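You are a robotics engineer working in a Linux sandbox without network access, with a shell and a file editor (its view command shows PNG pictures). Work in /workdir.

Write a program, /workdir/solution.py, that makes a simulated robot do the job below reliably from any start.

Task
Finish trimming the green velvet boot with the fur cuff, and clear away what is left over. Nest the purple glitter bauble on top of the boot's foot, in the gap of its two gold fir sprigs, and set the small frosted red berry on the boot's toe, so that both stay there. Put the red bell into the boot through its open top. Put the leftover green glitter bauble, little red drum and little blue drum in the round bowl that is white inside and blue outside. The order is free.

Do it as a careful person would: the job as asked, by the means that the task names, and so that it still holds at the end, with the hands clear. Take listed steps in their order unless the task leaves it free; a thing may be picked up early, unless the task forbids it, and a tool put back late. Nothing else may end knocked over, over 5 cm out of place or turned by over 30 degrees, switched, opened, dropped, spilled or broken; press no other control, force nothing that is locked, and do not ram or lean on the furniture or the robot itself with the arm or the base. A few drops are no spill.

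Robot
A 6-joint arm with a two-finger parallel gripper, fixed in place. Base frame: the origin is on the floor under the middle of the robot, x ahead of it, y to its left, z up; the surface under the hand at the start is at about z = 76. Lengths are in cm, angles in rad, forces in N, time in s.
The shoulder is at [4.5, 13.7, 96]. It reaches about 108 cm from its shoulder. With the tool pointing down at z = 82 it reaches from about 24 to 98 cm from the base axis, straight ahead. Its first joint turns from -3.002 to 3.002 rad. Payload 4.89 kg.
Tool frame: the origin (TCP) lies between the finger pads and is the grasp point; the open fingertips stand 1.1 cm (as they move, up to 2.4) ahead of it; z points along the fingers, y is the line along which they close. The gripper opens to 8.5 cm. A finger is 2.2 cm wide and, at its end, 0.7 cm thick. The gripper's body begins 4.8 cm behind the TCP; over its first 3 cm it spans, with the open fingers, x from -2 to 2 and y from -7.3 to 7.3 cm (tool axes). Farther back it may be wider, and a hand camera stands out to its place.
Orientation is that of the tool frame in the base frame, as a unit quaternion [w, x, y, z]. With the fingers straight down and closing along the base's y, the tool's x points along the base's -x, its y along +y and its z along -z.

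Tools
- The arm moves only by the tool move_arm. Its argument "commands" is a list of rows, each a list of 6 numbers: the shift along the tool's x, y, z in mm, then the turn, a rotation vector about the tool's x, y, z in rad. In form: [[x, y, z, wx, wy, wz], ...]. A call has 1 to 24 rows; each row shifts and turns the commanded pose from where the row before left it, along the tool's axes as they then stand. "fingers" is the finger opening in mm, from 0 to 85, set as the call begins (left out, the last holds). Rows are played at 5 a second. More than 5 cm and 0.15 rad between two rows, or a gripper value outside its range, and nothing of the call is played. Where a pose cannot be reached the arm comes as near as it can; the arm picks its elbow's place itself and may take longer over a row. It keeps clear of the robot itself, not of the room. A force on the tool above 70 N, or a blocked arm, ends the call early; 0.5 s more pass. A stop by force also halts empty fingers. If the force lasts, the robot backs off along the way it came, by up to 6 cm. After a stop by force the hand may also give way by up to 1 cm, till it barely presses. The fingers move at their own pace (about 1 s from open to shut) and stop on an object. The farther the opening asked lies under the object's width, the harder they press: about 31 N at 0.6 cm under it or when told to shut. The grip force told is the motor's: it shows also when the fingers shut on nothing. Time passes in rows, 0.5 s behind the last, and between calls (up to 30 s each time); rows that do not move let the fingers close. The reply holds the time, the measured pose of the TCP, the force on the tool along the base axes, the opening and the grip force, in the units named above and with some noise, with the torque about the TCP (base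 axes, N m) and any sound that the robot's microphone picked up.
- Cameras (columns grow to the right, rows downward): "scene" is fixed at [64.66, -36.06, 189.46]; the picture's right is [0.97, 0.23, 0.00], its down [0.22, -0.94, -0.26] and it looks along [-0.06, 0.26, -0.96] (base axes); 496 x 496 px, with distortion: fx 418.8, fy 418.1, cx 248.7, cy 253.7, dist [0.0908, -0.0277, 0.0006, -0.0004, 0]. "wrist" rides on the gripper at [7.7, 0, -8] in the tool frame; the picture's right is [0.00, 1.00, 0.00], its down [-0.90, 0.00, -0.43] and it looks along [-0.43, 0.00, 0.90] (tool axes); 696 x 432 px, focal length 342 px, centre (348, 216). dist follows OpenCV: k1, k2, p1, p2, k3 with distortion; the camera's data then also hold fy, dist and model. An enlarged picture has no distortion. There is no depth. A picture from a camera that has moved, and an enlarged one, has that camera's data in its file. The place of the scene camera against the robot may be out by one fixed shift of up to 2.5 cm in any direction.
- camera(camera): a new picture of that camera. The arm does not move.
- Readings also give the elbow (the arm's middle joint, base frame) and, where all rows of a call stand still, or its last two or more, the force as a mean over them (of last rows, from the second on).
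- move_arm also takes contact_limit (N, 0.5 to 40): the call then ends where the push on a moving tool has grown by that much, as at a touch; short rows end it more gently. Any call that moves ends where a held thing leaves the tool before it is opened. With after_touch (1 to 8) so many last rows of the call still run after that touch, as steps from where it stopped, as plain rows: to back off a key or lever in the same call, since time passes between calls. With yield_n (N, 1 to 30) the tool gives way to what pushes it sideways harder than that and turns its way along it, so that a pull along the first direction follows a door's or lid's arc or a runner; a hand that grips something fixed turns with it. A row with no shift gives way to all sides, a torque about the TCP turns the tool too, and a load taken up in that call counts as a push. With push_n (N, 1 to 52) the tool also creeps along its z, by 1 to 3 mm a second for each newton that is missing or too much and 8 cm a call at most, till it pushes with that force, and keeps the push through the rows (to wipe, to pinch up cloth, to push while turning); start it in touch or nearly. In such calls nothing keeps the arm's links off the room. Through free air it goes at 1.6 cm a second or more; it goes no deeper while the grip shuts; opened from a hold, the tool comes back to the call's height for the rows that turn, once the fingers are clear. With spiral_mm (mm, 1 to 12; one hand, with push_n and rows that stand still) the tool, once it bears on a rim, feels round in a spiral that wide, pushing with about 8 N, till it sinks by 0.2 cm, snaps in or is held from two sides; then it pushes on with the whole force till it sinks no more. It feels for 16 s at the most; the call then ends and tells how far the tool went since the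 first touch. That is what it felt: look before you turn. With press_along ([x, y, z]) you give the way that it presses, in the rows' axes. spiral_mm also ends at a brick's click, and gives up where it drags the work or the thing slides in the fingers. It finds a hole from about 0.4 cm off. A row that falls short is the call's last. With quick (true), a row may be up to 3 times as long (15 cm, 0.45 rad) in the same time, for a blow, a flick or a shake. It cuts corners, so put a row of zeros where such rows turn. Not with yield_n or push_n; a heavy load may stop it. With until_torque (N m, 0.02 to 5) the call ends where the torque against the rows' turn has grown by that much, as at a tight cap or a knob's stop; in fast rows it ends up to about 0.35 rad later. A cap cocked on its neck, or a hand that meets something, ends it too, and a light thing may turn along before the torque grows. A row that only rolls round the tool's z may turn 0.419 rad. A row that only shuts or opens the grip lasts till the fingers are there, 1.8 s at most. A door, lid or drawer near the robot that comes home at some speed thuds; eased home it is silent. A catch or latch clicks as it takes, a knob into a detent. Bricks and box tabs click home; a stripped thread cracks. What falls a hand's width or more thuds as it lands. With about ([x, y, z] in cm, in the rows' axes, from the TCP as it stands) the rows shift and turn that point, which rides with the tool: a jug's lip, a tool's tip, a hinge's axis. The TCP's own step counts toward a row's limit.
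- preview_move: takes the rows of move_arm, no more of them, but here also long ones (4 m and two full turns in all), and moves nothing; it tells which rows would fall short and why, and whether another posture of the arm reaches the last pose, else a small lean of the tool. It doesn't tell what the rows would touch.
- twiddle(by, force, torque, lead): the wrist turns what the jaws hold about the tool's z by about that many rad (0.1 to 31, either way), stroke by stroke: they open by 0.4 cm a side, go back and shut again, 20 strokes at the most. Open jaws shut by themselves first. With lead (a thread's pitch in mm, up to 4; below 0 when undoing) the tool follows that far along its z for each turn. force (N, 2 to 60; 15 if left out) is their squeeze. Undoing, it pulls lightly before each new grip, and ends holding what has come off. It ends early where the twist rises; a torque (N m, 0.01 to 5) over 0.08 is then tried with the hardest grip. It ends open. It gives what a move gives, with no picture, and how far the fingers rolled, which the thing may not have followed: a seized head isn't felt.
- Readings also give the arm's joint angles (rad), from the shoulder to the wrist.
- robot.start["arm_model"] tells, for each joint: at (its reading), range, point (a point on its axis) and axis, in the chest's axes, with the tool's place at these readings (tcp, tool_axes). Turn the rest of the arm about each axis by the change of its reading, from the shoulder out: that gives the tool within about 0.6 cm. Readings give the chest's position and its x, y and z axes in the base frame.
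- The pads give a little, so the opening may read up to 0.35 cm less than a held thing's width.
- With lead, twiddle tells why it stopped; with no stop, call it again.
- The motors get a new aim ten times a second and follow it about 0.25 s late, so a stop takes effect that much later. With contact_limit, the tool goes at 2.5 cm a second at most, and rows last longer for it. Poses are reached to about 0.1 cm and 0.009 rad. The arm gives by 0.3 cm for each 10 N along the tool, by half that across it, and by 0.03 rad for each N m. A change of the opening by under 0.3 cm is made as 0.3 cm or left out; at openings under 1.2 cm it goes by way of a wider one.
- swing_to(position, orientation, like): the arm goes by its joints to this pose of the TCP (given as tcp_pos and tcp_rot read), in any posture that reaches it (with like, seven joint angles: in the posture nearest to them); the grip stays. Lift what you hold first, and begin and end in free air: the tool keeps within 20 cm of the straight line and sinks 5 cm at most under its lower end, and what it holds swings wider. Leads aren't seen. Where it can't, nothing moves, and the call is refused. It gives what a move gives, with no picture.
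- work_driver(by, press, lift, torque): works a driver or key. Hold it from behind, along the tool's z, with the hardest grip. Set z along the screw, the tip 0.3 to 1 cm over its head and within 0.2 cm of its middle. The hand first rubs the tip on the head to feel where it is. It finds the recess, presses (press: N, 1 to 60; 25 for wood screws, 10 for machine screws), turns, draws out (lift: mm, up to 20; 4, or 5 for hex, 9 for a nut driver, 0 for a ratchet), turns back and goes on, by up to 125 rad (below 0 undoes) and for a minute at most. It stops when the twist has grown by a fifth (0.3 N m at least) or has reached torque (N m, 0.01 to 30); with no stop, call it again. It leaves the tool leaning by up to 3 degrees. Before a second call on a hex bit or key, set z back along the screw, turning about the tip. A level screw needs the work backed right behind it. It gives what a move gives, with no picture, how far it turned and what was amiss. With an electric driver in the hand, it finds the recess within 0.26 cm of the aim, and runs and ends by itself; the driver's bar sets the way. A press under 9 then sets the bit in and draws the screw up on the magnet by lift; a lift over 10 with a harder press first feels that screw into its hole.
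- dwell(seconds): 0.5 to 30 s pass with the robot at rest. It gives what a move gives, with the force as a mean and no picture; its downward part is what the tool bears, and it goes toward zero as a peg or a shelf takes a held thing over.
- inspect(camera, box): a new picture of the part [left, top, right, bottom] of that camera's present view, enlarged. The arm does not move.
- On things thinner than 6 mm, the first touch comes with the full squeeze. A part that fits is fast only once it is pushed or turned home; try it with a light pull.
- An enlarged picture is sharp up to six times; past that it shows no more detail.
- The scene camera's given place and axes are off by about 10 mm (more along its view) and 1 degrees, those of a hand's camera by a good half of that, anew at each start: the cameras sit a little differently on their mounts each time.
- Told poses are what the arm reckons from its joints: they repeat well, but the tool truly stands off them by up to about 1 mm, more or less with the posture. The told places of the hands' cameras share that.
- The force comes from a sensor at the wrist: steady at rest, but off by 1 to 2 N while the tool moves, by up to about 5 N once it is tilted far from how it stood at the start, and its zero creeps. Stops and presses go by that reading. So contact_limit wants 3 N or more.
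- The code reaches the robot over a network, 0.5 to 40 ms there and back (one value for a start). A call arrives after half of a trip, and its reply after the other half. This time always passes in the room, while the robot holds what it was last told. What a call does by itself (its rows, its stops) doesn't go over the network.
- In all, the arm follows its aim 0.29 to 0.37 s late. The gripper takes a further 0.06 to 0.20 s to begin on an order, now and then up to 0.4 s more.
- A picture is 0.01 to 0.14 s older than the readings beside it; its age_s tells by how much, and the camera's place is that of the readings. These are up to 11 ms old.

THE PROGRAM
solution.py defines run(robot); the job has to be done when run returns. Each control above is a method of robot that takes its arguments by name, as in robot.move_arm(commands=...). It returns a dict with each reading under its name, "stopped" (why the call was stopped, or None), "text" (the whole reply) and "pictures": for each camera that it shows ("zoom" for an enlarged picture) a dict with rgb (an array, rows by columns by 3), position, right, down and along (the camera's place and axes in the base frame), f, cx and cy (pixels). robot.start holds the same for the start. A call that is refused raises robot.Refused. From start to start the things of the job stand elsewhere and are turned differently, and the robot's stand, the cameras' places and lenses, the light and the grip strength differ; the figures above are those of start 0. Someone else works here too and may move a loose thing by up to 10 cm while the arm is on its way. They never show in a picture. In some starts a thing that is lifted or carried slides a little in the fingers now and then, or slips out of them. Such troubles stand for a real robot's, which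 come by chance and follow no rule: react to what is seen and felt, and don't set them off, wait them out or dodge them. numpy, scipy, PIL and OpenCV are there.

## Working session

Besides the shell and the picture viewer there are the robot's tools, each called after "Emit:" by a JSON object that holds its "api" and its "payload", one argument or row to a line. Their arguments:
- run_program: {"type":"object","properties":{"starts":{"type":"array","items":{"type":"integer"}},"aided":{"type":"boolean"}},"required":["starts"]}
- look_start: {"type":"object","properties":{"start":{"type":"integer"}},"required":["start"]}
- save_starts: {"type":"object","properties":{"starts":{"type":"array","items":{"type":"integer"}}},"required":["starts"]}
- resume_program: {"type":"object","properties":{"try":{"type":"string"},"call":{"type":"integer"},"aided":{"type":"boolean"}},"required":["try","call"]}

Start 0 reads:
time: 0.0
tcp_pos: [52.83, 18.68, 112.34]
tcp_rot: [-0.001, 0.0, 1.0, -0.001]
ft_force: [0.0, 0.0, 0.0]
torque: [0.0, 0.0, 0.0]
opening: 8.52
gripper_force: 0.0
joint angles: [0.112, -0.012, 0.0, 1.632, 1.618, 1.573, 0.11]
elbow: [5.42, 0.6, 138.5]
chest position: [0.0, -0.01, 95.99]
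chest axes: [[1.0, -0.0002, 0.0], [0.0002, 1.0, 0.0], [0.0, 0.0, 1.0]]
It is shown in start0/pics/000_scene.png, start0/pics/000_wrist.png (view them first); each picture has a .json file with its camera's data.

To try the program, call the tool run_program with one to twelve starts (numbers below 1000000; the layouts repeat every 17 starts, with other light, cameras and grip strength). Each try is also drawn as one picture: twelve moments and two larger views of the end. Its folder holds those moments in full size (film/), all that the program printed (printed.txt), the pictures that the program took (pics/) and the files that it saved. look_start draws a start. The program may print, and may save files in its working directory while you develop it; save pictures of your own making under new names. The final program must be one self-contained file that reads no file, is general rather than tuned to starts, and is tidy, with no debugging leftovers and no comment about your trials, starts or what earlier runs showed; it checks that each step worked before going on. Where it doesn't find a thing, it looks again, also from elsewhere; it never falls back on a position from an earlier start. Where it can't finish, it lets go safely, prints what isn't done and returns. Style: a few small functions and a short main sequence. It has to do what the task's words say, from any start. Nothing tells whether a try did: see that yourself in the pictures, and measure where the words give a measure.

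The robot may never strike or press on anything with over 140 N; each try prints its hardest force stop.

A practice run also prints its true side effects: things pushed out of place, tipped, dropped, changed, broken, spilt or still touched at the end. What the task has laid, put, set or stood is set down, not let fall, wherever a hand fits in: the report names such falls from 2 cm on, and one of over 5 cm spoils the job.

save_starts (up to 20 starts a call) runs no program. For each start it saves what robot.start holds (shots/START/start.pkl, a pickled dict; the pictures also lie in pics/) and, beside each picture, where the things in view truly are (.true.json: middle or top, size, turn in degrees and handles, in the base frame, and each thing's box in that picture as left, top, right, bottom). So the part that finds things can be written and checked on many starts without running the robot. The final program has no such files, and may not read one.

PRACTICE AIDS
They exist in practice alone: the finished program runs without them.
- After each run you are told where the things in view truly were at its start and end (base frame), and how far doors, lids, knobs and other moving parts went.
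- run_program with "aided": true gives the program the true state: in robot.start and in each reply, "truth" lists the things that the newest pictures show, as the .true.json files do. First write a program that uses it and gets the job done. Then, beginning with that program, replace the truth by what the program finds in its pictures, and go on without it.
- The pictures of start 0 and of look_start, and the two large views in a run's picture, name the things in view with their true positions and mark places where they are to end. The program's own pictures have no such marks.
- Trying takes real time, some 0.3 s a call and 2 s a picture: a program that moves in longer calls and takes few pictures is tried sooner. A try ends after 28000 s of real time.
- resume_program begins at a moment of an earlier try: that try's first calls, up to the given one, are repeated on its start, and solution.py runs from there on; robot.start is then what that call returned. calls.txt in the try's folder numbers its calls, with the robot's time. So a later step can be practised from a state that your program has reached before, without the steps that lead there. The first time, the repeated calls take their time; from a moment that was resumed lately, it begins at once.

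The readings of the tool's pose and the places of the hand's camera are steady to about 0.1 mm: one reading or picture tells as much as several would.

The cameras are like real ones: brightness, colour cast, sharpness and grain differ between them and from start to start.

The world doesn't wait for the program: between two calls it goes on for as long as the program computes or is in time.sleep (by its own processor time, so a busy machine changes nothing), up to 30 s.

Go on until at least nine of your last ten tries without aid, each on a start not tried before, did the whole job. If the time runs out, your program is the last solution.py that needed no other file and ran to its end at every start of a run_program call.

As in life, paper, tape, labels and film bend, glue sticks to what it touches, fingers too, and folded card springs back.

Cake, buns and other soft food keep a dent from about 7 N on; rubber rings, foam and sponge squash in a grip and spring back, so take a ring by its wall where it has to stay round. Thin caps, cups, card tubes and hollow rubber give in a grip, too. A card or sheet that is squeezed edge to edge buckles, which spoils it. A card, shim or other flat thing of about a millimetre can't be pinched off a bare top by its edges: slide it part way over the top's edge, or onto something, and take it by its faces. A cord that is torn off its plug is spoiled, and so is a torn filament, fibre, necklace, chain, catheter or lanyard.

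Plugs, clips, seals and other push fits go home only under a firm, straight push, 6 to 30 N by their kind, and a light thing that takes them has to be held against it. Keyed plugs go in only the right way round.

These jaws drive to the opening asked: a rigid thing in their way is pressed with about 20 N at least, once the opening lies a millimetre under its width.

```bash
cd /workdir && ls -laR . | head -50 && cat start0/pics/*.json && nproc && free -g && python3 -c "import cv2, scipy, numpy, PIL; print(cv2.__version__, scipy.__version__, numpy.__version__, PIL.__version__)"; python3 --version; pip list 2>/dev/null
```

```text
.:
total 16
drwxr-xr-x  4 agent agent 4096 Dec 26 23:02 .
drwxr-xr-x 22 root  root  4096 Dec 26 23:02 ..
drwxr-xr-x  2 agent agent 4096 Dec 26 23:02 pics
drwxr-xr-x  3 agent agent 4096 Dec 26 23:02 start0

./pics:
total 8
drwxr-xr-x 2 agent agent 4096 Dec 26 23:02 .
drwxr-xr-x 4 agent agent 4096 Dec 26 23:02 ..

./start0:
total 12
drwxr-xr-x 3 agent agent 4096 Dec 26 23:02 .
drwxr-xr-x 4 agent agent 4096 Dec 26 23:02 ..
drwxr-xr-x 2 agent agent 4096 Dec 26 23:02 pics

./start0/pics:
total 812
drwxr-xr-x 2 agent agent   4096 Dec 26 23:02 .
drwxr-xr-x 3 agent agent   4096 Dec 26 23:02 ..
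-rw-r--r-- 1 agent agent    274 Jan  1  1970 000_scene.json
-rw-r--r-- 1 agent agent 366190 Jan  1  1970 000_scene.png
-rw-r--r-- 1 agent agent    192 Jan  1  1970 000_wrist.json
-rw-r--r-- 1 agent agent 443143 Jan  1  1970 000_wrist.png
{"position": [64.66, -36.06, 189.46], "right": [0.9728, 0.2316, 0.0], "down": [0.2235, -0.9387, -0.2626], "along": [-0.0608, 0.2555, -0.9649], "f": 418.8, "cx": 248.7, "cy": 253.7, "fy": 418.1, "dist": [0.0908, -0.0277, 0.0006, -0.0004, 0], "model": "radial", "age_s": 0.12}{"position": [45.13, 18.74, 120.35], "right": [-0.001, 1.0, -0.0003], "down": [0.9034, 0.001, 0.4288], "along": [0.4288, 0.0001, -0.9034], "f": 342.3, "cx": 348.0, "cy": 216.0, "age_s": 0.132}2
               total        used        free      shared  buff/cache   available
Mem:               3           0           3           0           0           3
Swap:              0           0           0
4.12.0 1.16.1 2.3.5 12.3.0
Python 3.13.15
```

View /workdir/start0/pics/000_scene.png

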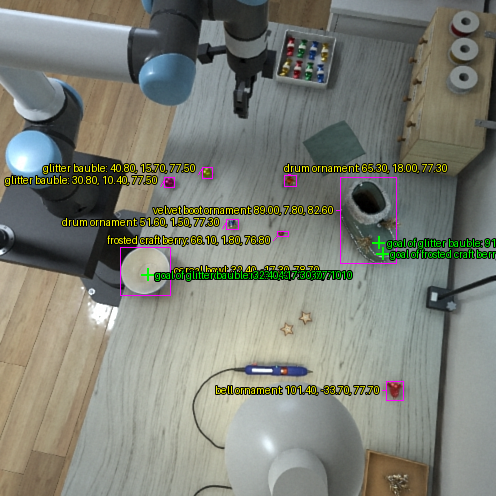

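View /workdir/start0/pics/000_wrist.png

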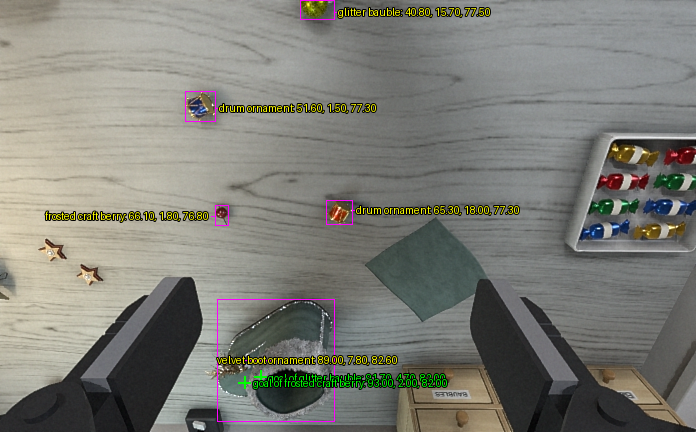

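Emit:
{"api": "save_starts", "payload": {
  "starts": [0,1,2,3,4,5,6,7,8,9,10,11,12,13,14,15,16]
}}

```text
shots/0: start.pkl, pics/000_scene.true.json, pics/000_wrist.true.json
shots/1: start.pkl, pics/000_scene.true.json, pics/000_wrist.true.json
shots/2: start.pkl, pics/000_scene.true.json, pics/000_wrist.true.json
shots/3: start.pkl, pics/000_scene.true.json, pics/000_wrist.true.json
shots/4: start.pkl, pics/000_scene.true.json, pics/000_wrist.true.json
shots/5: start.pkl, pics/000_scene.true.json, pics/000_wrist.true.json
shots/6: start.pkl, pics/000_scene.true.json, pics/000_wrist.true.json
shots/7: start.pkl, pics/000_scene.true.json, pics/000_wrist.true.json
shots/8: start.pkl, pics/000_scene.true.json, pics/000_wrist.true.json
shots/9: start.pkl, pics/000_scene.true.json, pics/000_wrist.true.json
shots/10: start.pkl, pics/000_scene.true.json, pics/000_wrist.true.json
shots/11: start.pkl, pics/000_scene.true.json, pics/000_wrist.true.json
shots/12: start.pkl, pics/000_scene.true.json, pics/000_wrist.true.json
shots/13: start.pkl, pics/000_scene.true.json, pics/000_wrist.true.json
shots/14: start.pkl, pics/000_scene.true.json, pics/000_wrist.true.json
shots/15: start.pkl, pics/000_scene.true.json, pics/000_wrist.true.json
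shots/16: start.pkl, pics/000_scene.true.json, pics/000_wrist.true.json
```

```bash
cd /workdir && ls -R shots/0; cat shots/0/pics/000_scene.true.json; echo; cat shots/0/pics/000_wrist.true.json; echo; python3 -c "
import pickle
d=pickle.load(open('shots/0/start.pkl','rb'))
for k,v in d.items():
    if k=='pictures':
        for c,p in v.items(): print(c,{a:(b if a!='rgb' else b.shape) for a,b in p.items()})
    else: print(k,':',v)
"
```

```text
shots/0:
pics
start.pkl

shots/0/pics:
000_scene.json
000_scene.png
000_scene.true.json
000_wrist.json
000_wrist.png
000_wrist.true.json
{"time_s": 0.0, "things": [{"name": "glitter bauble", "centre": [30.8, 10.4, 77.5], "size": [3.7, 3.0, 3.0], "yaw": 106.0, "tilt": 0, "foot_top_z": [76.0, 79.0], "box": [164, 177, 174, 187]}, {"name": "gap between the sprigs", "top": [91.7, 4.7, 82.0], "size": [3.2, 3.2], "yaw": -52.0}, {"name": "frosted craft berry", "centre": [66.1, 1.8, 76.8], "size": [3.2, 1.6, 1.6], "yaw": 12.0, "tilt": 0, "foot_top_z": [76.0, 77.6], "box": [277, 231, 288, 236]}, {"name": "boot toe", "top": [93.0, 2.0, 82.0], "size": [4.8, 5.2], "yaw": -52.0}, {"name": "bell ornament", "centre": [101.4, -33.7, 77.7], "size": [4.2, 3.8, 3.5], "yaw": -77.0, "tilt": 1, "foot_top_z": [76.0, 79.5], "box": [386, 381, 403, 400]}, {"name": "velvet boot ornament", "centre": [89.0, 7.8, 82.6], "size": [21.0, 9.8, 13.2], "yaw": -52.0, "tilt": 0, "foot_top_z": [76.0, 89.2], "box": [340, 177, 396, 263]}, {"name": "drum ornament", "centre": [65.3, 18.0, 77.3], "size": [2.2, 2.9, 2.5], "yaw": 150.0, "tilt": 0, "foot_top_z": [76.0, 78.5], "box": [284, 175, 296, 186]}, {"name": "cereal bowl", "centre": [32.4, -17.3, 78.7], "size": [13.0, 12.8, 5.5], "yaw": -170.0, "tilt": 0, "foot_top_z": [76.0, 81.5], "box": [120, 247, 170, 295]}, {"name":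 "drum ornament", "centre": [51.6, 1.5, 77.3], "size": [2.2, 2.9, 2.5], "yaw": 112.0, "tilt": 0, "foot_top_z": [76.0, 78.5], "box": [226, 219, 238, 229]}, {"name": "glitter bauble", "centre": [40.8, 15.7, 77.5], "size": [3.7, 3.0, 3.0], "yaw": 103.0, "tilt": 0, "foot_top_z": [76.0, 79.0], "box": [202, 167, 212, 178]}]}
{"time_s": 0.0, "things": [{"name": "glitter bauble", "centre": [30.8, 10.4, 77.5], "size": [3.7, 3.0, 3.0], "yaw": 106.0, "tilt": 0, "foot_top_z": [76.0, 79.0]}, {"name": "gap between the sprigs", "top": [91.7, 4.7, 82.0], "size": [3.2, 3.2], "yaw": -52.0}, {"name": "frosted craft berry", "centre": [66.1, 1.8, 76.8], "size": [3.2, 1.6, 1.6], "yaw": 12.0, "tilt": 0, "foot_top_z": [76.0, 77.6], "box": [215, 205, 228, 225]}, {"name": "boot toe", "top": [93.0, 2.0, 82.0], "size": [4.8, 5.2], "yaw": -52.0}, {"name": "bell ornament", "centre": [101.4, -33.7, 77.7], "size": [4.2, 3.8, 3.5], "yaw": -77.0, "tilt": 1, "foot_top_z": [76.0, 79.5]}, {"name": "velvet boot ornament", "centre": [89.0, 7.8, 82.6], "size": [21.0, 9.8, 13.2], "yaw": -52.0, "tilt": 0, "foot_top_z": [76.0, 89.2], "box": [217, 299, 334, 421]}, {"name": "drum ornament", "centre": [65.3, 18.0, 77.3], "size": [2.2, 2.9, 2.5], "yaw": 150.0, "tilt": 0, "foot_top_z": [76.0, 78.5], "box": [326, 200, 352, 224]}, {"name": "cereal bowl", "centre": [32.4, -17.3, 78.7], "size": [13.0, 12.8, 5.5], "yaw": -170.0, "tilt": 0, "foot_top_z": [76.0, 81.5]}, {"name": "drum ornament", "centre": [51.6, 1.5, 77.3], "size": [2.2, 2.9, 2.5], "yaw": 112.0, "tilt": 0, "foot_top_z": [76.0, 78.5], "box": [185, 91, 215, 121]}, {"name": "glitter bauble", "centre": [40.8, 15.7, 77.5], "size": [3.7, 3.0, 3.0], "yaw": 103.0, "tilt": 0, "foot_top_z": [76.0, 79.0], "box": [300, 0, 334, 19]}]}
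stopped : None
text : time: 0.0
tcp_pos: [52.83, 18.68, 112.34]
tcp_rot: [-0.001, 0.0, 1.0, -0.001]
ft_force: [0.0, 0.0, 0.0]
torque: [0.0, 0.0, 0.0]
opening: 8.52
gripper_force: 0.0
joint angles: [0.112, -0.012, 0.0, 1.632, 1.618, 1.573, 0.11]
elbow: [5.42, 0.6, 138.5]
chest position: [0.0, -0.01, 95.99]
chest axes: [[1.0, -0.0002, 0.0], [0.0002, 1.0, 0.0], [0.0, 0.0, 1.0]]
time : 0.0
tcp_pos : [52.83, 18.68, 112.34]
tcp_rot : [-0.001, 0.0, 1.0, -0.001]
ft_force : [0.0, 0.0, 0.0]
torque : [0.0, 0.0, 0.0]
opening : 8.52
gripper_force : 0.0
joint angles : [0.112, -0.012, 0.0, 1.632, 1.618, 1.573, 0.11]
elbow : [5.42, 0.6, 138.5]
chest position : [0.0, -0.01, 95.99]
chest axes : [[1.0, -0.0002, 0.0], [0.0002, 1.0, 0.0], [0.0, 0.0, 1.0]]
scene {'position': array([ 64.66, -36.06, 189.46]), 'right': array([0.9728, 0.2316, 0.    ]), 'down': array([ 0.2235, -0.9387, -0.2626]), 'along': array([-0.0608,  0.2555, -0.9649]), 'f': 418.8, 'cx': 248.7, 'cy': 253.7, 'fy': 418.1, 'dist': array([ 0.0908, -0.0277,  0.0006, -0.0004,  0.    ]), 'model': 'radial', 'age_s': 0.12, 'rgb': (496, 496, 3)}
wrist {'position': array([ 45.13,  18.74, 120.35]), 'right': array([-1.e-03,  1.e+00, -3.e-04]), 'down': array([0.9034, 0.001 , 0.4288]), 'along': array([ 4.288e-01,  1.000e-04, -9.034e-01]), 'f': 342.3, 'cx': 348.0, 'cy': 216.0, 'age_s': 0.132, 'rgb': (432, 696, 3)}
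arm_model : {'at': [0.11118, -0.01152, 0.0, 1.63206, 1.61827, 1.57167, 0.11065], 'range': [[-2.96706, 2.96706], [-1.65806, 1.95477], [0.0, 0.0], [0.03491, 2.86234], [-1.15192, 4.76475], [-2.96706, 2.96706], [-3.05433, 3.05433]], 'point': [[6.0, 0.0, 0.0], [4.47, 13.71, 0.0], [4.47, 13.71, 0.0], [5.44, 0.64, 42.5], [44.35, 4.99, 40.55], [42.94, 17.61, 40.55], [52.85, 18.71, 30.53]], 'axis': [[0.0, 0.0, 1.0], [-0.111, 0.9938, 0.0], [0.0, 0.0, 0.0], [-0.111, 0.9938, 0.0], [0.111, -0.9938, 0.0], [-0.9938, -0.111, 0.0022], [-0.002, -0.0011, -1.0]], 'slides': [False, False, False, False, False, False, False], 'tcp': [52.83, 18.69, 16.32], 'tool_axes': [[-1.0, -0.0005, 0.002], [-0.0005, 1.0, -0.0011], [-0.002, -0.0011, -1.0]]}
```

```bash
cd /workdir && python3 -c "
import pickle, json
from PIL import Image
import numpy as np
for s in range(17):
    d=pickle.load(open(f'shots/{s}/start.pkl','rb'))
    t=json.load(open(f'shots/{s}/pics/000_scene.true.json'))
    print('---',s,d['tcp_pos'],d['tcp_rot'],d['pictures']['scene']['position'],d['pictures']['scene']['f'],d['pictures']['scene']['rgb'].shape,d['pictures']['wrist']['f'],d['pictures']['wrist']['rgb'].shape, d['arm_model']['point'][1], d['chest position'])
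    for th in t['things']:
        print('   ',th['name'],th.get('centre',th.get('top')),th['size'],th['yaw'],th.get('tilt'),th.get('foot_top_z'),th.get('box'))
"
```

```text
--- 0 [52.83, 18.68, 112.34] [-0.001, 0.0, 1.0, -0.001] [ 64.66 -36.06 189.46] 418.8 (496, 496, 3) 342.3 (432, 696, 3) [4.47, 13.71, 0.0] [0.0, -0.01, 95.99]
    glitter bauble [30.8, 10.4, 77.5] [3.7, 3.0, 3.0] 106.0 0 [76.0, 79.0] [164, 177, 174, 187]
    gap between the sprigs [91.7, 4.7, 82.0] [3.2, 3.2] -52.0 None None None
    frosted craft berry [66.1, 1.8, 76.8] [3.2, 1.6, 1.6] 12.0 0 [76.0, 77.6] [277, 231, 288, 236]
    boot toe [93.0, 2.0, 82.0] [4.8, 5.2] -52.0 None None None
    bell ornament [101.4, -33.7, 77.7] [4.2, 3.8, 3.5] -77.0 1 [76.0, 79.5] [386, 381, 403, 400]
    velvet boot ornament [89.0, 7.8, 82.6] [21.0, 9.8, 13.2] -52.0 0 [76.0, 89.2] [340, 177, 396, 263]
    drum ornament [65.3, 18.0, 77.3] [2.2, 2.9, 2.5] 150.0 0 [76.0, 78.5] [284, 175, 296, 186]
    cereal bowl [32.4, -17.3, 78.7] [13.0, 12.8, 5.5] -170.0 0 [76.0, 81.5] [120, 247, 170, 295]
    drum ornament [51.6, 1.5, 77.3] [2.2, 2.9, 2.5] 112.0 0 [76.0, 78.5] [226, 219, 238, 229]
    glitter bauble [40.8, 15.7, 77.5] [3.7, 3.0, 3.0] 103.0 0 [76.0, 79.0] [202, 167, 212, 178]
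--- 1 [55.34, 8.74, 114.04] [0.0, -0.001, 1.0, 0.0] [ 20.34 -26.22 183.89] 431.0 (496, 496, 3) 342.3 (432, 696, 3) [7.32, 13.74, 0.0] [0.01, 0.0, 96.0]
    glitter bauble [50.5, -2.3, 77.5] [3.7, 3.0, 3.0] 92.0 0 [76.0, 79.0] [129, 302, 143, 314]
    gap between the sprigs [80.0, -36.0, 82.0] [3.2, 3.2] 167.0 None None None
    frosted craft berry [41.7, -45.3, 76.8] [3.2, 1.6, 1.6] -56.0 0 [76.0, 77.6] [305, 307, 313, 316]
    boot toe [77.2, -34.8, 82.0] [4.8, 5.2] 167.0 None None None
    bell ornament [67.1, -75.7, 77.7] [4.2, 3.8, 3.5] -145.0 1 [76.0, 79.5] [387, 193, 402, 209]
    velvet boot ornament [84.0, -36.7, 82.6] [21.0, 9.8, 13.2] 167.0 0 [76.0, 89.2] [225, 115, 265, 208]
    drum ornament [74.5, -15.5, 77.3] [2.2, 2.9, 2.5] -54.0 0 [76.0, 78.5] [170, 209, 182, 222]
    cereal bowl [27.6, -34.9, 78.7] [13.0, 12.8, 5.5] -136.0 0 [76.0, 81.5] [253, 346, 310, 406]
    drum ornament [68.2, -12.0, 77.3] [2.2, 2.9, 2.5] 167.0 0 [76.0, 78.5] [160, 233, 171, 244]
    glitter bauble [46.1, -13.9, 77.5] [3.7, 3.0, 3.0] -179.0 0 [76.0, 79.0] [177, 310, 190, 325]
--- 2 [50.95, -23.43, 115.71] [0.0, 0.0, 1.0, 0.0] [ 59.9   15.75 189.96] 439.1 (496, 496, 3) 342.3 (432, 696, 3) [15.39, 10.11, 0.0] [-0.01, -0.02, 96.01]
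    glitter bauble [47.6, -6.6, 77.5] [3.7, 3.0, 3.0] 146.0 0 [76.0, 79.0] [301, 231, 313, 243]
    gap between the sprigs [96.9, 10.3, 82.0] [3.2, 3.2] -123.0 None None None
    frosted craft berry [57.2, -24.5, 76.8] [3.2, 1.6, 1.6] -31.0 0 [76.0, 77.6] [277, 163, 285, 170]
    boot toe [94.8, 8.2, 82.0] [4.8, 5.2] -123.0 None None None
    bell ornament [63.1, -27.6, 77.7] [4.2, 3.8, 3.5] -90.0 1 [76.0, 79.5] [253, 144, 267, 160]
    velvet boot ornament [98.9, 13.9, 82.6] [21.0, 9.8, 13.2] -123.0 0 [76.0, 89.2] [36, 250, 131, 323]
    drum ornament [66.5, 8.6, 77.3] [2.2, 2.9, 2.5] 52.0 0 [76.0, 78.5] [218, 277, 233, 291]
    cereal bowl [39.1, -32.0, 78.7] [13.0, 12.8, 5.5] -14.0 0 [76.0, 81.5] [331, 117, 384, 168]
    drum ornament [58.2, -6.5, 77.3] [2.2, 2.9, 2.5] -23.0 0 [76.0, 78.5] [261, 225, 273, 239]
    glitter bauble [45.7, 26.1, 77.5] [3.7, 3.0, 3.0] 137.0 0 [76.0, 79.0] [290, 360, 302, 373]
    hot glue stick [69.7, -35.7, 83.4] [10.0, 0.7, 0.7] 11.0 30 [80.7, 86.2] [228, 100, 258, 112]Traceback (most recent call last):
  File "<string>", line 10, in <module>
    print('   ',th['name'],th.get('centre',th.get('top')),th['size'],th['yaw'],th.get('tilt'),th.get('foot_top_z'),th.get('box'))
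                                                          ~~^^^^^^^^
KeyError: 'size'
```

```bash
cd /workdir && mkdir -p view && python3 -c "
import pickle, json
from PIL import Image
import numpy as np
ims=[pickle.load(open(f'shots/{s}/start.pkl','rb'))['pictures']['scene']['rgb'] for s in range(17)]
for k in range(3):
    M=Image.new('RGB',(1500,1000))
    for i,im in enumerate(ims[k*6:k*6+6]):
        M.paste(Image.fromarray(im),((i%3)*500,(i//3)*500))
    M.save(f'view/scenes{k}.png')
"
```

```text
(no output)
```

```bash
cd /workdir && python3 -c "
import pickle, json
from PIL import Image
import numpy as np
for s in range(2,17):
    d=pickle.load(open(f'shots/{s}/start.pkl','rb'))
    t=json.load(open(f'shots/{s}/pics/000_scene.true.json'))
    print('---',s,d['tcp_pos'],d['pictures']['scene']['position'],d['pictures']['scene']['f'],d['arm_model']['point'][0],d['arm_model']['point'][1], d['joint angles'])
    for th in t['things']:
        if 'size' not in th: print('   ',th); continue
        print('   ',th['name'][:12],th.get('centre',th.get('top')),th['size'],th['yaw'],th.get('tilt'),'' if th.get('box') else 'nobox')
"
```

```text
--- 2 [50.95, -23.43, 115.71] [ 59.9   15.75 189.96] 439.1 [6.0, 0.0, 0.0] [15.39, 10.11, 0.0] [-0.749, -0.007, 0.0, 1.541, 1.534, 1.571, -0.747]
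    glitter baub [47.6, -6.6, 77.5] [3.7, 3.0, 3.0] 146.0 0 
    gap between  [96.9, 10.3, 82.0] [3.2, 3.2] -123.0 None nobox
    frosted craf [57.2, -24.5, 76.8] [3.2, 1.6, 1.6] -31.0 0 
    boot toe [94.8, 8.2, 82.0] [4.8, 5.2] -123.0 None nobox
    bell ornamen [63.1, -27.6, 77.7] [4.2, 3.8, 3.5] -90.0 1 
    velvet boot  [98.9, 13.9, 82.6] [21.0, 9.8, 13.2] -123.0 0 
    drum ornamen [66.5, 8.6, 77.3] [2.2, 2.9, 2.5] 52.0 0 
    cereal bowl [39.1, -32.0, 78.7] [13.0, 12.8, 5.5] -14.0 0 
    drum ornamen [58.2, -6.5, 77.3] [2.2, 2.9, 2.5] -23.0 0 
    glitter baub [45.7, 26.1, 77.5] [3.7, 3.0, 3.0] 137.0 0 
    hot glue sti [69.7, -35.7, 83.4] [10.0, 0.7, 0.7] 11.0 30 
    {'name': 'glue gun switch', 'centre': [65.6, -35.1, 78.2], 'handles': [[65.5, -34.9, 78.2]], 'moves': 'turns', 'axis': [0.0, 0.0, 1.0], 'pivot': [65.6, -35.2, 78.2], 'now': 12.0, 'shut_open': [-12.0, 12.0]}
    glue gun [70.8, -35.5, 80.0] [20.4, 2.5, 8.1] 11.0 0 
    {'name': 'glue gun trigger', 'centre': [71.4, -35.4, 78.8], 'handles': [[72.1, -35.2, 77.7]], 'moves': 'turns', 'axis': [-0.18, 0.98, 0.0], 'pivot': [73.6, -34.9, 79.5], 'now': -0.0, 'shut_open': [0.0, 20.0], 'box': [228, 116, 240, 120]}
    wooden star [72.2, -24.4, 76.5] [3.7, 3.9, 1.0] -170.0 0 
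--- 3 [56.2, -16.52, 112.25] [ 88.52 -10.64 179.34] 444.2 [6.0, 0.0, 0.0] [13.5, 11.59, 0.0] [-0.574, 0.045, 0.0, 1.576, 1.621, 1.569, -0.572]
    glitter baub [44.6, 4.4, 77.5] [3.7, 3.0, 3.0] -30.0 0 
    gap between  [90.0, 9.3, 82.0] [3.2, 3.2] 74.0 None nobox
    frosted craf [74.5, -6.5, 76.8] [3.2, 1.6, 1.6] -143.0 0 
    boot toe [91.4, 11.9, 82.0] [4.8, 5.2] 74.0 None nobox
    bell ornamen [100.1, -28.7, 77.7] [4.2, 3.8, 3.5] -20.0 1 
    velvet boot  [89.1, 5.3, 82.6] [21.0, 9.8, 13.2] 74.0 0 
    drum ornamen [71.5, 8.3, 77.3] [2.2, 2.9, 2.5] 74.0 0 
    cereal bowl [44.2, -43.8, 78.7] [13.0, 12.8, 5.5] 1.0 0 
    drum ornamen [55.8, 4.4, 77.3] [2.2, 2.9, 2.5] -90.0 0 
    glitter baub [44.4, -3.3, 77.5] [3.7, 3.0, 3.0] 109.0 0 
    hot glue sti [69.7, -35.7, 83.4] [10.0, 0.7, 0.7] 11.0 30 
    {'name': 'glue gun switch', 'centre': [65.6, -35.1, 78.2], 'handles': [[65.5, -34.9, 78.2]], 'moves': 'turns', 'axis': [0.0, 0.0, 1.0], 'pivot': [65.6, -35.2, 78.2], 'now': 12.0, 'shut_open': [-12.0, 12.0]}
    wooden star [72.2, -24.4, 76.5] [3.7, 3.9, 1.0] -170.0 0 
    glue gun [70.8, -35.5, 80.0] [20.4, 2.5, 8.1] 11.0 0 
    {'name': 'glue gun trigger', 'centre': [71.4, -35.4, 78.8], 'handles': [[72.1, -35.2, 77.7]], 'moves': 'turns', 'axis': [-0.18, 0.98, 0.0], 'pivot': [73.6, -35.0, 79.5], 'now': -0.0, 'shut_open': [0.0, 20.0]}
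    wooden star [76.5, -20.4, 76.5] [3.7, 3.9, 1.0] -158.0 0 
--- 4 [48.29, 0.83, 118.86] [ 63.27 -21.75 184.94] 532.0 [6.0, 0.0, 0.0] [10.11, 13.17, 0.0] [-0.302, -0.206, 0.0, 1.637, 1.431, 1.571, -0.304]
    glitter baub [31.1, 2.3, 77.5] [3.7, 3.0, 3.0] -21.0 0 
    gap between  [82.0, 2.6, 82.0] [3.2, 3.2] -154.0 None nobox
    frosted craf [57.6, 13.3, 76.8] [3.2, 1.6, 1.6] -126.0 0 
    boot toe [79.1, 1.8, 82.0] [4.8, 5.2] -154.0 None nobox
    bell ornamen [67.8, -8.3, 77.7] [4.2, 3.8, 3.5] -14.0 1 
    velvet boot  [85.6, 4.6, 82.6] [21.0, 9.8, 13.2] -154.0 0 
    drum ornamen [61.6, 8.1, 77.3] [2.2, 2.9, 2.5] 156.0 0 
    cereal bowl [34.0, -26.4, 78.7] [13.0, 12.8, 5.5] -63.0 0 
    drum ornamen [54.5, 2.1, 77.3] [2.2, 2.9, 2.5] 112.0 0 
    glitter baub [45.2, -3.9, 77.5] [3.7, 3.0, 3.0] 70.0 0 
--- 5 [37.12, -27.28, 116.36] [ 72.11  14.82 184.92] 388.5 [6.0, 0.0, 0.0] [17.97, 6.88, 0.0] [-1.049, -0.236, 0.0, 1.723, 1.487, 1.571, -1.049]
    glitter baub [30.9, 11.4, 77.5] [3.7, 3.0, 3.0] 5.0 0 
    gap between  [82.1, 10.0, 82.0] [3.2, 3.2] -38.0 None nobox
    frosted craf [63.9, -2.4, 76.8] [3.2, 1.6, 1.6] 131.0 0 
    boot toe [84.0, 7.7, 82.0] [4.8, 5.2] -38.0 None nobox
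    bell ornamen [85.5, -36.5, 77.7] [4.2, 3.8, 3.5] -9.0 1 
    velvet boot  [78.8, 12.4, 82.6] [21.0, 9.8, 13.2] -38.0 0 
    drum ornamen [58.9, 21.3, 77.3] [2.2, 2.9, 2.5] 34.0 0 
    cereal bowl [32.5, -12.5, 78.7] [13.0, 12.8, 5.5] -77.0 0 
    drum ornamen [58.9, 13.2, 77.3] [2.2, 2.9, 2.5] 103.0 0 
    glitter baub [43.6, 19.2, 77.5] [3.7, 3.0, 3.0] -27.0 0 
    {'name': 'lamp shade', 'centre': [72.0, -40.2, 139.5], 'handles': [[72.0, -40.9, 143.4]], 'moves': 'turns', 'axis': [-0.71, -0.71, 0.0], 'pivot': [74.8, -43.9, 143.8], 'now': 0.0, 'shut_open': [0.0, 40.0], 'box': [-12, 28, 102, 144]}
--- 6 [47.96, 5.25, 120.31] [ 80.16 -10.78 188.84] 444.7 [6.0, 0.0, 0.0] [8.71, 13.53, 0.0] [-0.197, -0.202, 0.0, 1.597, 1.396, 1.571, -0.194]
    glitter baub [44.3, -8.2, 77.5] [3.7, 3.0, 3.0] -154.0 0 
    gap between  [86.3, -4.1, 82.0] [3.2, 3.2] -160.0 None nobox
    frosted craf [67.4, -11.3, 76.8] [3.2, 1.6, 1.6] -2.0 0 
    boot toe [83.4, -4.5, 82.0] [4.8, 5.2] -160.0 None nobox
    bell ornamen [95.0, -27.8, 77.7] [4.2, 3.8, 3.5] 96.0 1 
    velvet boot  [90.1, -2.5, 82.6] [21.0, 9.8, 13.2] -160.0 0 
    drum ornamen [52.9, 2.3, 77.3] [2.2, 2.9, 2.5] -11.0 0 
    cereal bowl [41.5, -36.9, 78.7] [13.0, 12.8, 5.5] -43.0 0 
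    drum ornamen [71.2, 16.0, 77.3] [2.2, 2.9, 2.5] -49.0 0 
    glitter baub [50.7, 26.8, 77.5] [3.7, 3.0, 3.0] -33.0 0 
--- 7 [12.01, -42.11, 116.26] [ 27.75 -18.62 182.05] 459.3 [6.0, 0.0, 0.0] [19.58, -2.46, 0.0] [-1.751, -0.206, 0.0, 1.703, 1.497, 1.571, -1.751]
    glitter baub [34.6, -35.6, 77.5] [3.7, 3.0, 3.0] -35.0 0 
    gap between  [56.6, -63.5, 82.0] [3.2, 3.2] -26.0 None nobox
    frosted craf [33.9, -51.4, 76.8] [3.2, 1.6, 1.6] 69.0 0 
    boot toe [59.0, -65.3, 82.0] [4.8, 5.2] -26.0 None nobox
    bell ornamen [44.9, -85.8, 77.7] [4.2, 3.8, 3.5] 100.0 1 
    velvet boot  [52.9, -61.8, 82.6] [21.0, 9.8, 13.2] -26.0 0 
    drum ornamen [48.6, -33.4, 77.3] [2.2, 2.9, 2.5] -158.0 0 
    cereal bowl [17.7, -39.6, 78.7] [13.0, 12.8, 5.5] -50.0 0 
    drum ornamen [58.1, -48.8, 77.3] [2.2, 2.9, 2.5] -147.0 0 
    glitter baub [39.4, -19.9, 77.5] [3.7, 3.0, 3.0] 40.0 0 
--- 8 [29.83, 40.73, 119.96] [ 75.1   11.06 190.73] 388.7 [6.0, 0.0, 0.0] [-3.44, 10.06, 0.0] [0.754, -0.084, 0.0, 1.504, 1.422, 1.571, 0.752]
    glitter baub [28.4, 27.9, 77.5] [3.7, 3.0, 3.0] -176.0 0 
    gap between  [92.8, 33.9, 82.0] [3.2, 3.2] -83.0 None nobox
    frosted craf [61.6, -3.6, 76.8] [3.2, 1.6, 1.6] 95.0 0 
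    boot toe [92.5, 30.9, 82.0] [4.8, 5.2] -83.0 None nobox
    bell ornamen [99.6, 6.8, 77.7] [4.2, 3.8, 3.5] 75.0 1 
    velvet boot  [92.1, 37.9, 82.6] [21.0, 9.8, 13.2] -83.0 0 
    drum ornamen [70.6, 43.2, 77.3] [2.2, 2.9, 2.5] 57.0 0 
    cereal bowl [44.8, 1.9, 78.7] [13.0, 12.8, 5.5] 153.0 0 
    drum ornamen [60.4, 20.5, 77.3] [2.2, 2.9, 2.5] 120.0 0 
    glitter baub [47.2, 50.0, 77.5] [3.7, 3.0, 3.0] -26.0 0 
--- 9 [40.54, -38.68, 115.85] [ 58.35  -7.47 191.35] 506.7 [6.0, 0.0, 0.0] [18.32, 6.22, 0.0] [-1.103, 0.021, 0.0, 1.51, 1.532, 1.571, -1.103]
    glitter baub [31.1, 9.6, 77.5] [3.7, 3.0, 3.0] 68.0 0 
    gap between  [88.5, -11.2, 82.0] [3.2, 3.2] -105.0 None nobox
    frosted craf [63.9, -3.8, 76.8] [3.2, 1.6, 1.6] -150.0 0 
    boot toe [87.2, -13.9, 82.0] [4.8, 5.2] -105.0 None nobox
    bell ornamen [89.9, -38.5, 77.7] [4.2, 3.8, 3.5] 125.0 1 
    velvet boot  [89.4, -7.2, 82.6] [21.0, 9.8, 13.2] -105.0 0 
    drum ornamen [60.1, 25.9, 77.3] [2.2, 2.9, 2.5] 16.0 0 
    cereal bowl [41.2, -42.3, 78.7] [13.0, 12.8, 5.5] 92.0 0 
    drum ornamen [67.8, -9.7, 77.3] [2.2, 2.9, 2.5] -178.0 0 
    glitter baub [39.7, 13.0, 77.5] [3.7, 3.0, 3.0] -3.0 0 
    hot glue sti [69.7, -35.7, 83.4] [10.0, 0.7, 0.7] 11.0 30 
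--- 10 [39.33, -39.91, 119.1] [ 62.82 -63.65 177.13] 568.1 [6.0, 0.0, 0.0] [18.51, 5.82, 0.0] [-1.136, 0.031, 0.0, 1.415, 1.449, 1.571, -1.134]
    glitter baub [28.3, -27.6, 77.5] [3.7, 3.0, 3.0] -38.0 0 
    gap between  [62.5, -48.0, 82.0] [3.2, 3.2] 51.0 None nobox
    frosted craf [31.6, -66.7, 76.8] [3.2, 1.6, 1.6] 176.0 0 
    boot toe [64.8, -46.1, 82.0] [4.8, 5.2] 51.0 None nobox
    bell ornamen [55.0, -74.4, 77.7] [4.2, 3.8, 3.5] 118.0 1 
    velvet boot  [60.0, -51.3, 82.6] [21.0, 9.8, 13.2] 51.0 0 
    drum ornamen [66.8, -30.5, 77.3] [2.2, 2.9, 2.5] -169.0 0 
    cereal bowl [11.5, -48.8, 78.7] [13.0, 12.8, 5.5] -158.0 0 
    drum ornamen [38.4, -53.7, 77.3] [2.2, 2.9, 2.5] -33.0 0 
    glitter baub [32.2, -32.2, 77.5] [3.7, 3.0, 3.0] -159.0 0 
    gold fir spr [59.0, -46.8, 83.6] [4.2, 5.3, 3.6] 51.0 0 
--- 11 [32.85, 41.93, 111.09] [ 68.15 -11.36 183.87] 386.8 [6.0, 0.0, 0.0] [-3.19, 10.29, 0.0] [0.73, -0.026, 0.0, 1.679, 1.653, 1.571, 0.73]
    glitter baub [40.7, 1.1, 77.5] [3.7, 3.0, 3.0] -64.0 0 
    gap between  [89.6, 19.2, 82.0] [3.2, 3.2] -150.0 None nobox
    frosted craf [65.3, -9.4, 76.8] [3.2, 1.6, 1.6] 130.0 0 
    boot toe [86.8, 18.2, 82.0] [4.8, 5.2] -150.0 None nobox
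    bell ornamen [101.0, -12.8, 77.7] [4.2, 3.8, 3.5] 175.0 1 
    velvet boot  [93.1, 21.4, 82.6] [21.0, 9.8, 13.2] -150.0 0 
    drum ornamen [72.1, 26.8, 77.3] [2.2, 2.9, 2.5] 159.0 0 
    cereal bowl [35.0, -13.2, 78.7] [13.0, 12.8, 5.5] 155.0 0 
    drum ornamen [67.3, 23.7, 77.3] [2.2, 2.9, 2.5] -20.0 0 
    glitter baub [43.3, 37.1, 77.5] [3.7, 3.0, 3.0] 46.0 0 
--- 12 [37.38, -34.26, 114.89] [ 88.13 -42.01 209.97] 565.1 [6.0, 0.0, 0.0] [18.43, 5.99, 0.0] [-1.122, -0.11, 0.0, 1.66, 1.548, 1.571, -1.122]
    glitter baub [33.9, -20.3, 77.5] [3.7, 3.0, 3.0] 69.0 0 
    gap between  [68.0, -49.3, 82.0] [3.2, 3.2] 147.0 None nobox
    frosted craf [56.4, -47.0, 76.8] [3.2, 1.6, 1.6] -137.0 0 
    boot toe [65.9, -47.2, 82.0] [4.8, 5.2] 147.0 None nobox
    bell ornamen [59.1, -79.5, 77.7] [4.2, 3.8, 3.5] 105.0 1 
    velvet boot  [71.6, -51.4, 82.6] [21.0, 9.8, 13.2] 147.0 0 
    drum ornamen [38.4, -45.7, 77.3] [2.2, 2.9, 2.5] -25.0 0 
    cereal bowl [15.1, -42.4, 78.7] [13.0, 12.8, 5.5] -76.0 0 
    drum ornamen [43.3, -41.6, 77.3] [2.2, 2.9, 2.5] -53.0 0 
    glitter baub [38.9, -16.1, 77.5] [3.7, 3.0, 3.0] 125.0 0 
--- 13 [54.85, -11.32, 115.95] [ 61.43 -50.95 185.12] 357.8 [6.0, 0.0, 0.0] [12.59, 12.12, 0.0] [-0.497, -0.019, 0.0, 1.548, 1.529, 1.571, -0.497]
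    glitter baub [15.6, -51.9, 77.5] [3.7, 3.0, 3.0] 0.0 0 
    gap between  [72.4, -72.5, 82.0] [3.2, 3.2] 71.0 None nobox
    frosted craf [51.3, -69.8, 76.8] [3.2, 1.6, 1.6] -70.0 0 
    boot toe [73.9, -69.9, 82.0] [4.8, 5.2] 71.0 None nobox
    bell ornamen [35.9, -55.1, 77.7] [4.2, 3.8, 3.5] 16.0 1 
    velvet boot  [71.3, -76.5, 82.6] [21.0, 9.8, 13.2] 71.0 0 
    drum ornamen [51.9, -31.5, 77.3] [2.2, 2.9, 2.5] 27.0 0 
    cereal bowl [2.7, -54.4, 78.7] [13.0, 12.8, 5.5] 41.0 0 
    drum ornamen [59.9, -43.3, 77.3] [2.2, 2.9, 2.5] -103.0 0 
    glitter baub [42.1, -28.2, 77.5] [3.7, 3.0, 3.0] 41.0 0 
--- 14 [34.21, -35.64, 110.89] [ 58.1  -80.05 211.28] 578.1 [6.0, 0.0, 0.0] [18.86, 5.0, 0.0] [-1.201, -0.133, 0.0, 1.782, 1.649, 1.571, -1.203]
    glitter baub [33.3, -30.1, 77.5] [3.7, 3.0, 3.0] -28.0 0 
    gap between  [75.7, -55.3, 82.0] [3.2, 3.2] 32.0 None nobox
    frosted craf [31.6, -65.0, 76.8] [3.2, 1.6, 1.6] -144.0 0 
    boot toe [78.5, -54.3, 82.0] [4.8, 5.2] 32.0 None nobox
    bell ornamen [52.3, -74.3, 77.7] [4.2, 3.8, 3.5] 155.0 1 
    velvet boot  [72.3, -57.6, 82.6] [21.0, 9.8, 13.2] 32.0 0 
    drum ornamen [68.6, -23.9, 77.3] [2.2, 2.9, 2.5] 137.0 0 
    cereal bowl [5.8, -47.7, 78.7] [13.0, 12.8, 5.5] -164.0 0 
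    drum ornamen [53.5, -38.0, 77.3] [2.2, 2.9, 2.5] 52.0 0 
    glitter baub [44.0, -13.2, 77.5] [3.7, 3.0, 3.0] -123.0 0 
--- 15 [32.68, 30.05, 111.58] [ 73.49 -13.44 185.46] 371.0 [6.0, 0.0, 0.0] [-0.68, 12.07, 0.0] [0.506, -0.271, 0.0, 1.871, 1.602, 1.571, 0.506]
    glitter baub [32.5, 0.5, 77.5] [3.7, 3.0, 3.0] -41.0 0 
    gap between  [70.8, 12.1, 82.0] [3.2, 3.2] 85.0 None nobox
    frosted craf [68.4, -11.1, 76.8] [3.2, 1.6, 1.6] -34.0 0 
    boot toe [71.7, 14.9, 82.0] [4.8, 5.2] 85.0 None nobox
    bell ornamen [100.9, -14.4, 77.7] [4.2, 3.8, 3.5] 133.0 1 
    velvet boot  [70.7, 8.0, 82.6] [21.0, 9.8, 13.2] 85.0 0 
    drum ornamen [79.5, 16.9, 77.3] [2.2, 2.9, 2.5] 154.0 0 
    cereal bowl [39.7, -25.6, 78.7] [13.0, 12.8, 5.5] 168.0 0 
    drum ornamen [52.9, 8.1, 77.3] [2.2, 2.9, 2.5] -141.0 0 
    glitter baub [49.4, -6.3, 77.5] [3.7, 3.0, 3.0] -68.0 0 
--- 16 [56.03, 1.41, 118.2] [ 88.2   -3.34 192.13] 460.0 [6.0, 0.0, 0.0] [9.32, 13.4, 0.0] [-0.243, -0.017, 0.0, 1.489, 1.47, 1.571, -0.243]
    glitter baub [34.9, -12.2, 77.5] [3.7, 3.0, 3.0] -165.0 0 
    gap between  [94.5, 12.4, 82.0] [3.2, 3.2] 179.0 None nobox
    frosted craf [57.3, -34.4, 76.8] [3.2, 1.6, 1.6] 27.0 0 
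    boot toe [91.6, 13.0, 82.0] [4.8, 5.2] 179.0 None nobox
    bell ornamen [62.7, -25.5, 77.7] [4.2, 3.8, 3.5] 2.0 1 
    velvet boot  [98.6, 12.5, 82.6] [21.0, 9.8, 13.2] 179.0 0 
    drum ornamen [82.1, 8.4, 77.3] [2.2, 2.9, 2.5] 76.0 0 
    cereal bowl [41.3, -23.7, 78.7] [13.0, 12.8, 5.5] 175.0 0 
    drum ornamen [68.8, -4.1, 77.3] [2.2, 2.9, 2.5] -141.0 0 
    glitter baub [30.2, 16.7, 77.5] [3.7, 3.0, 3.0] -146.0 0 
```

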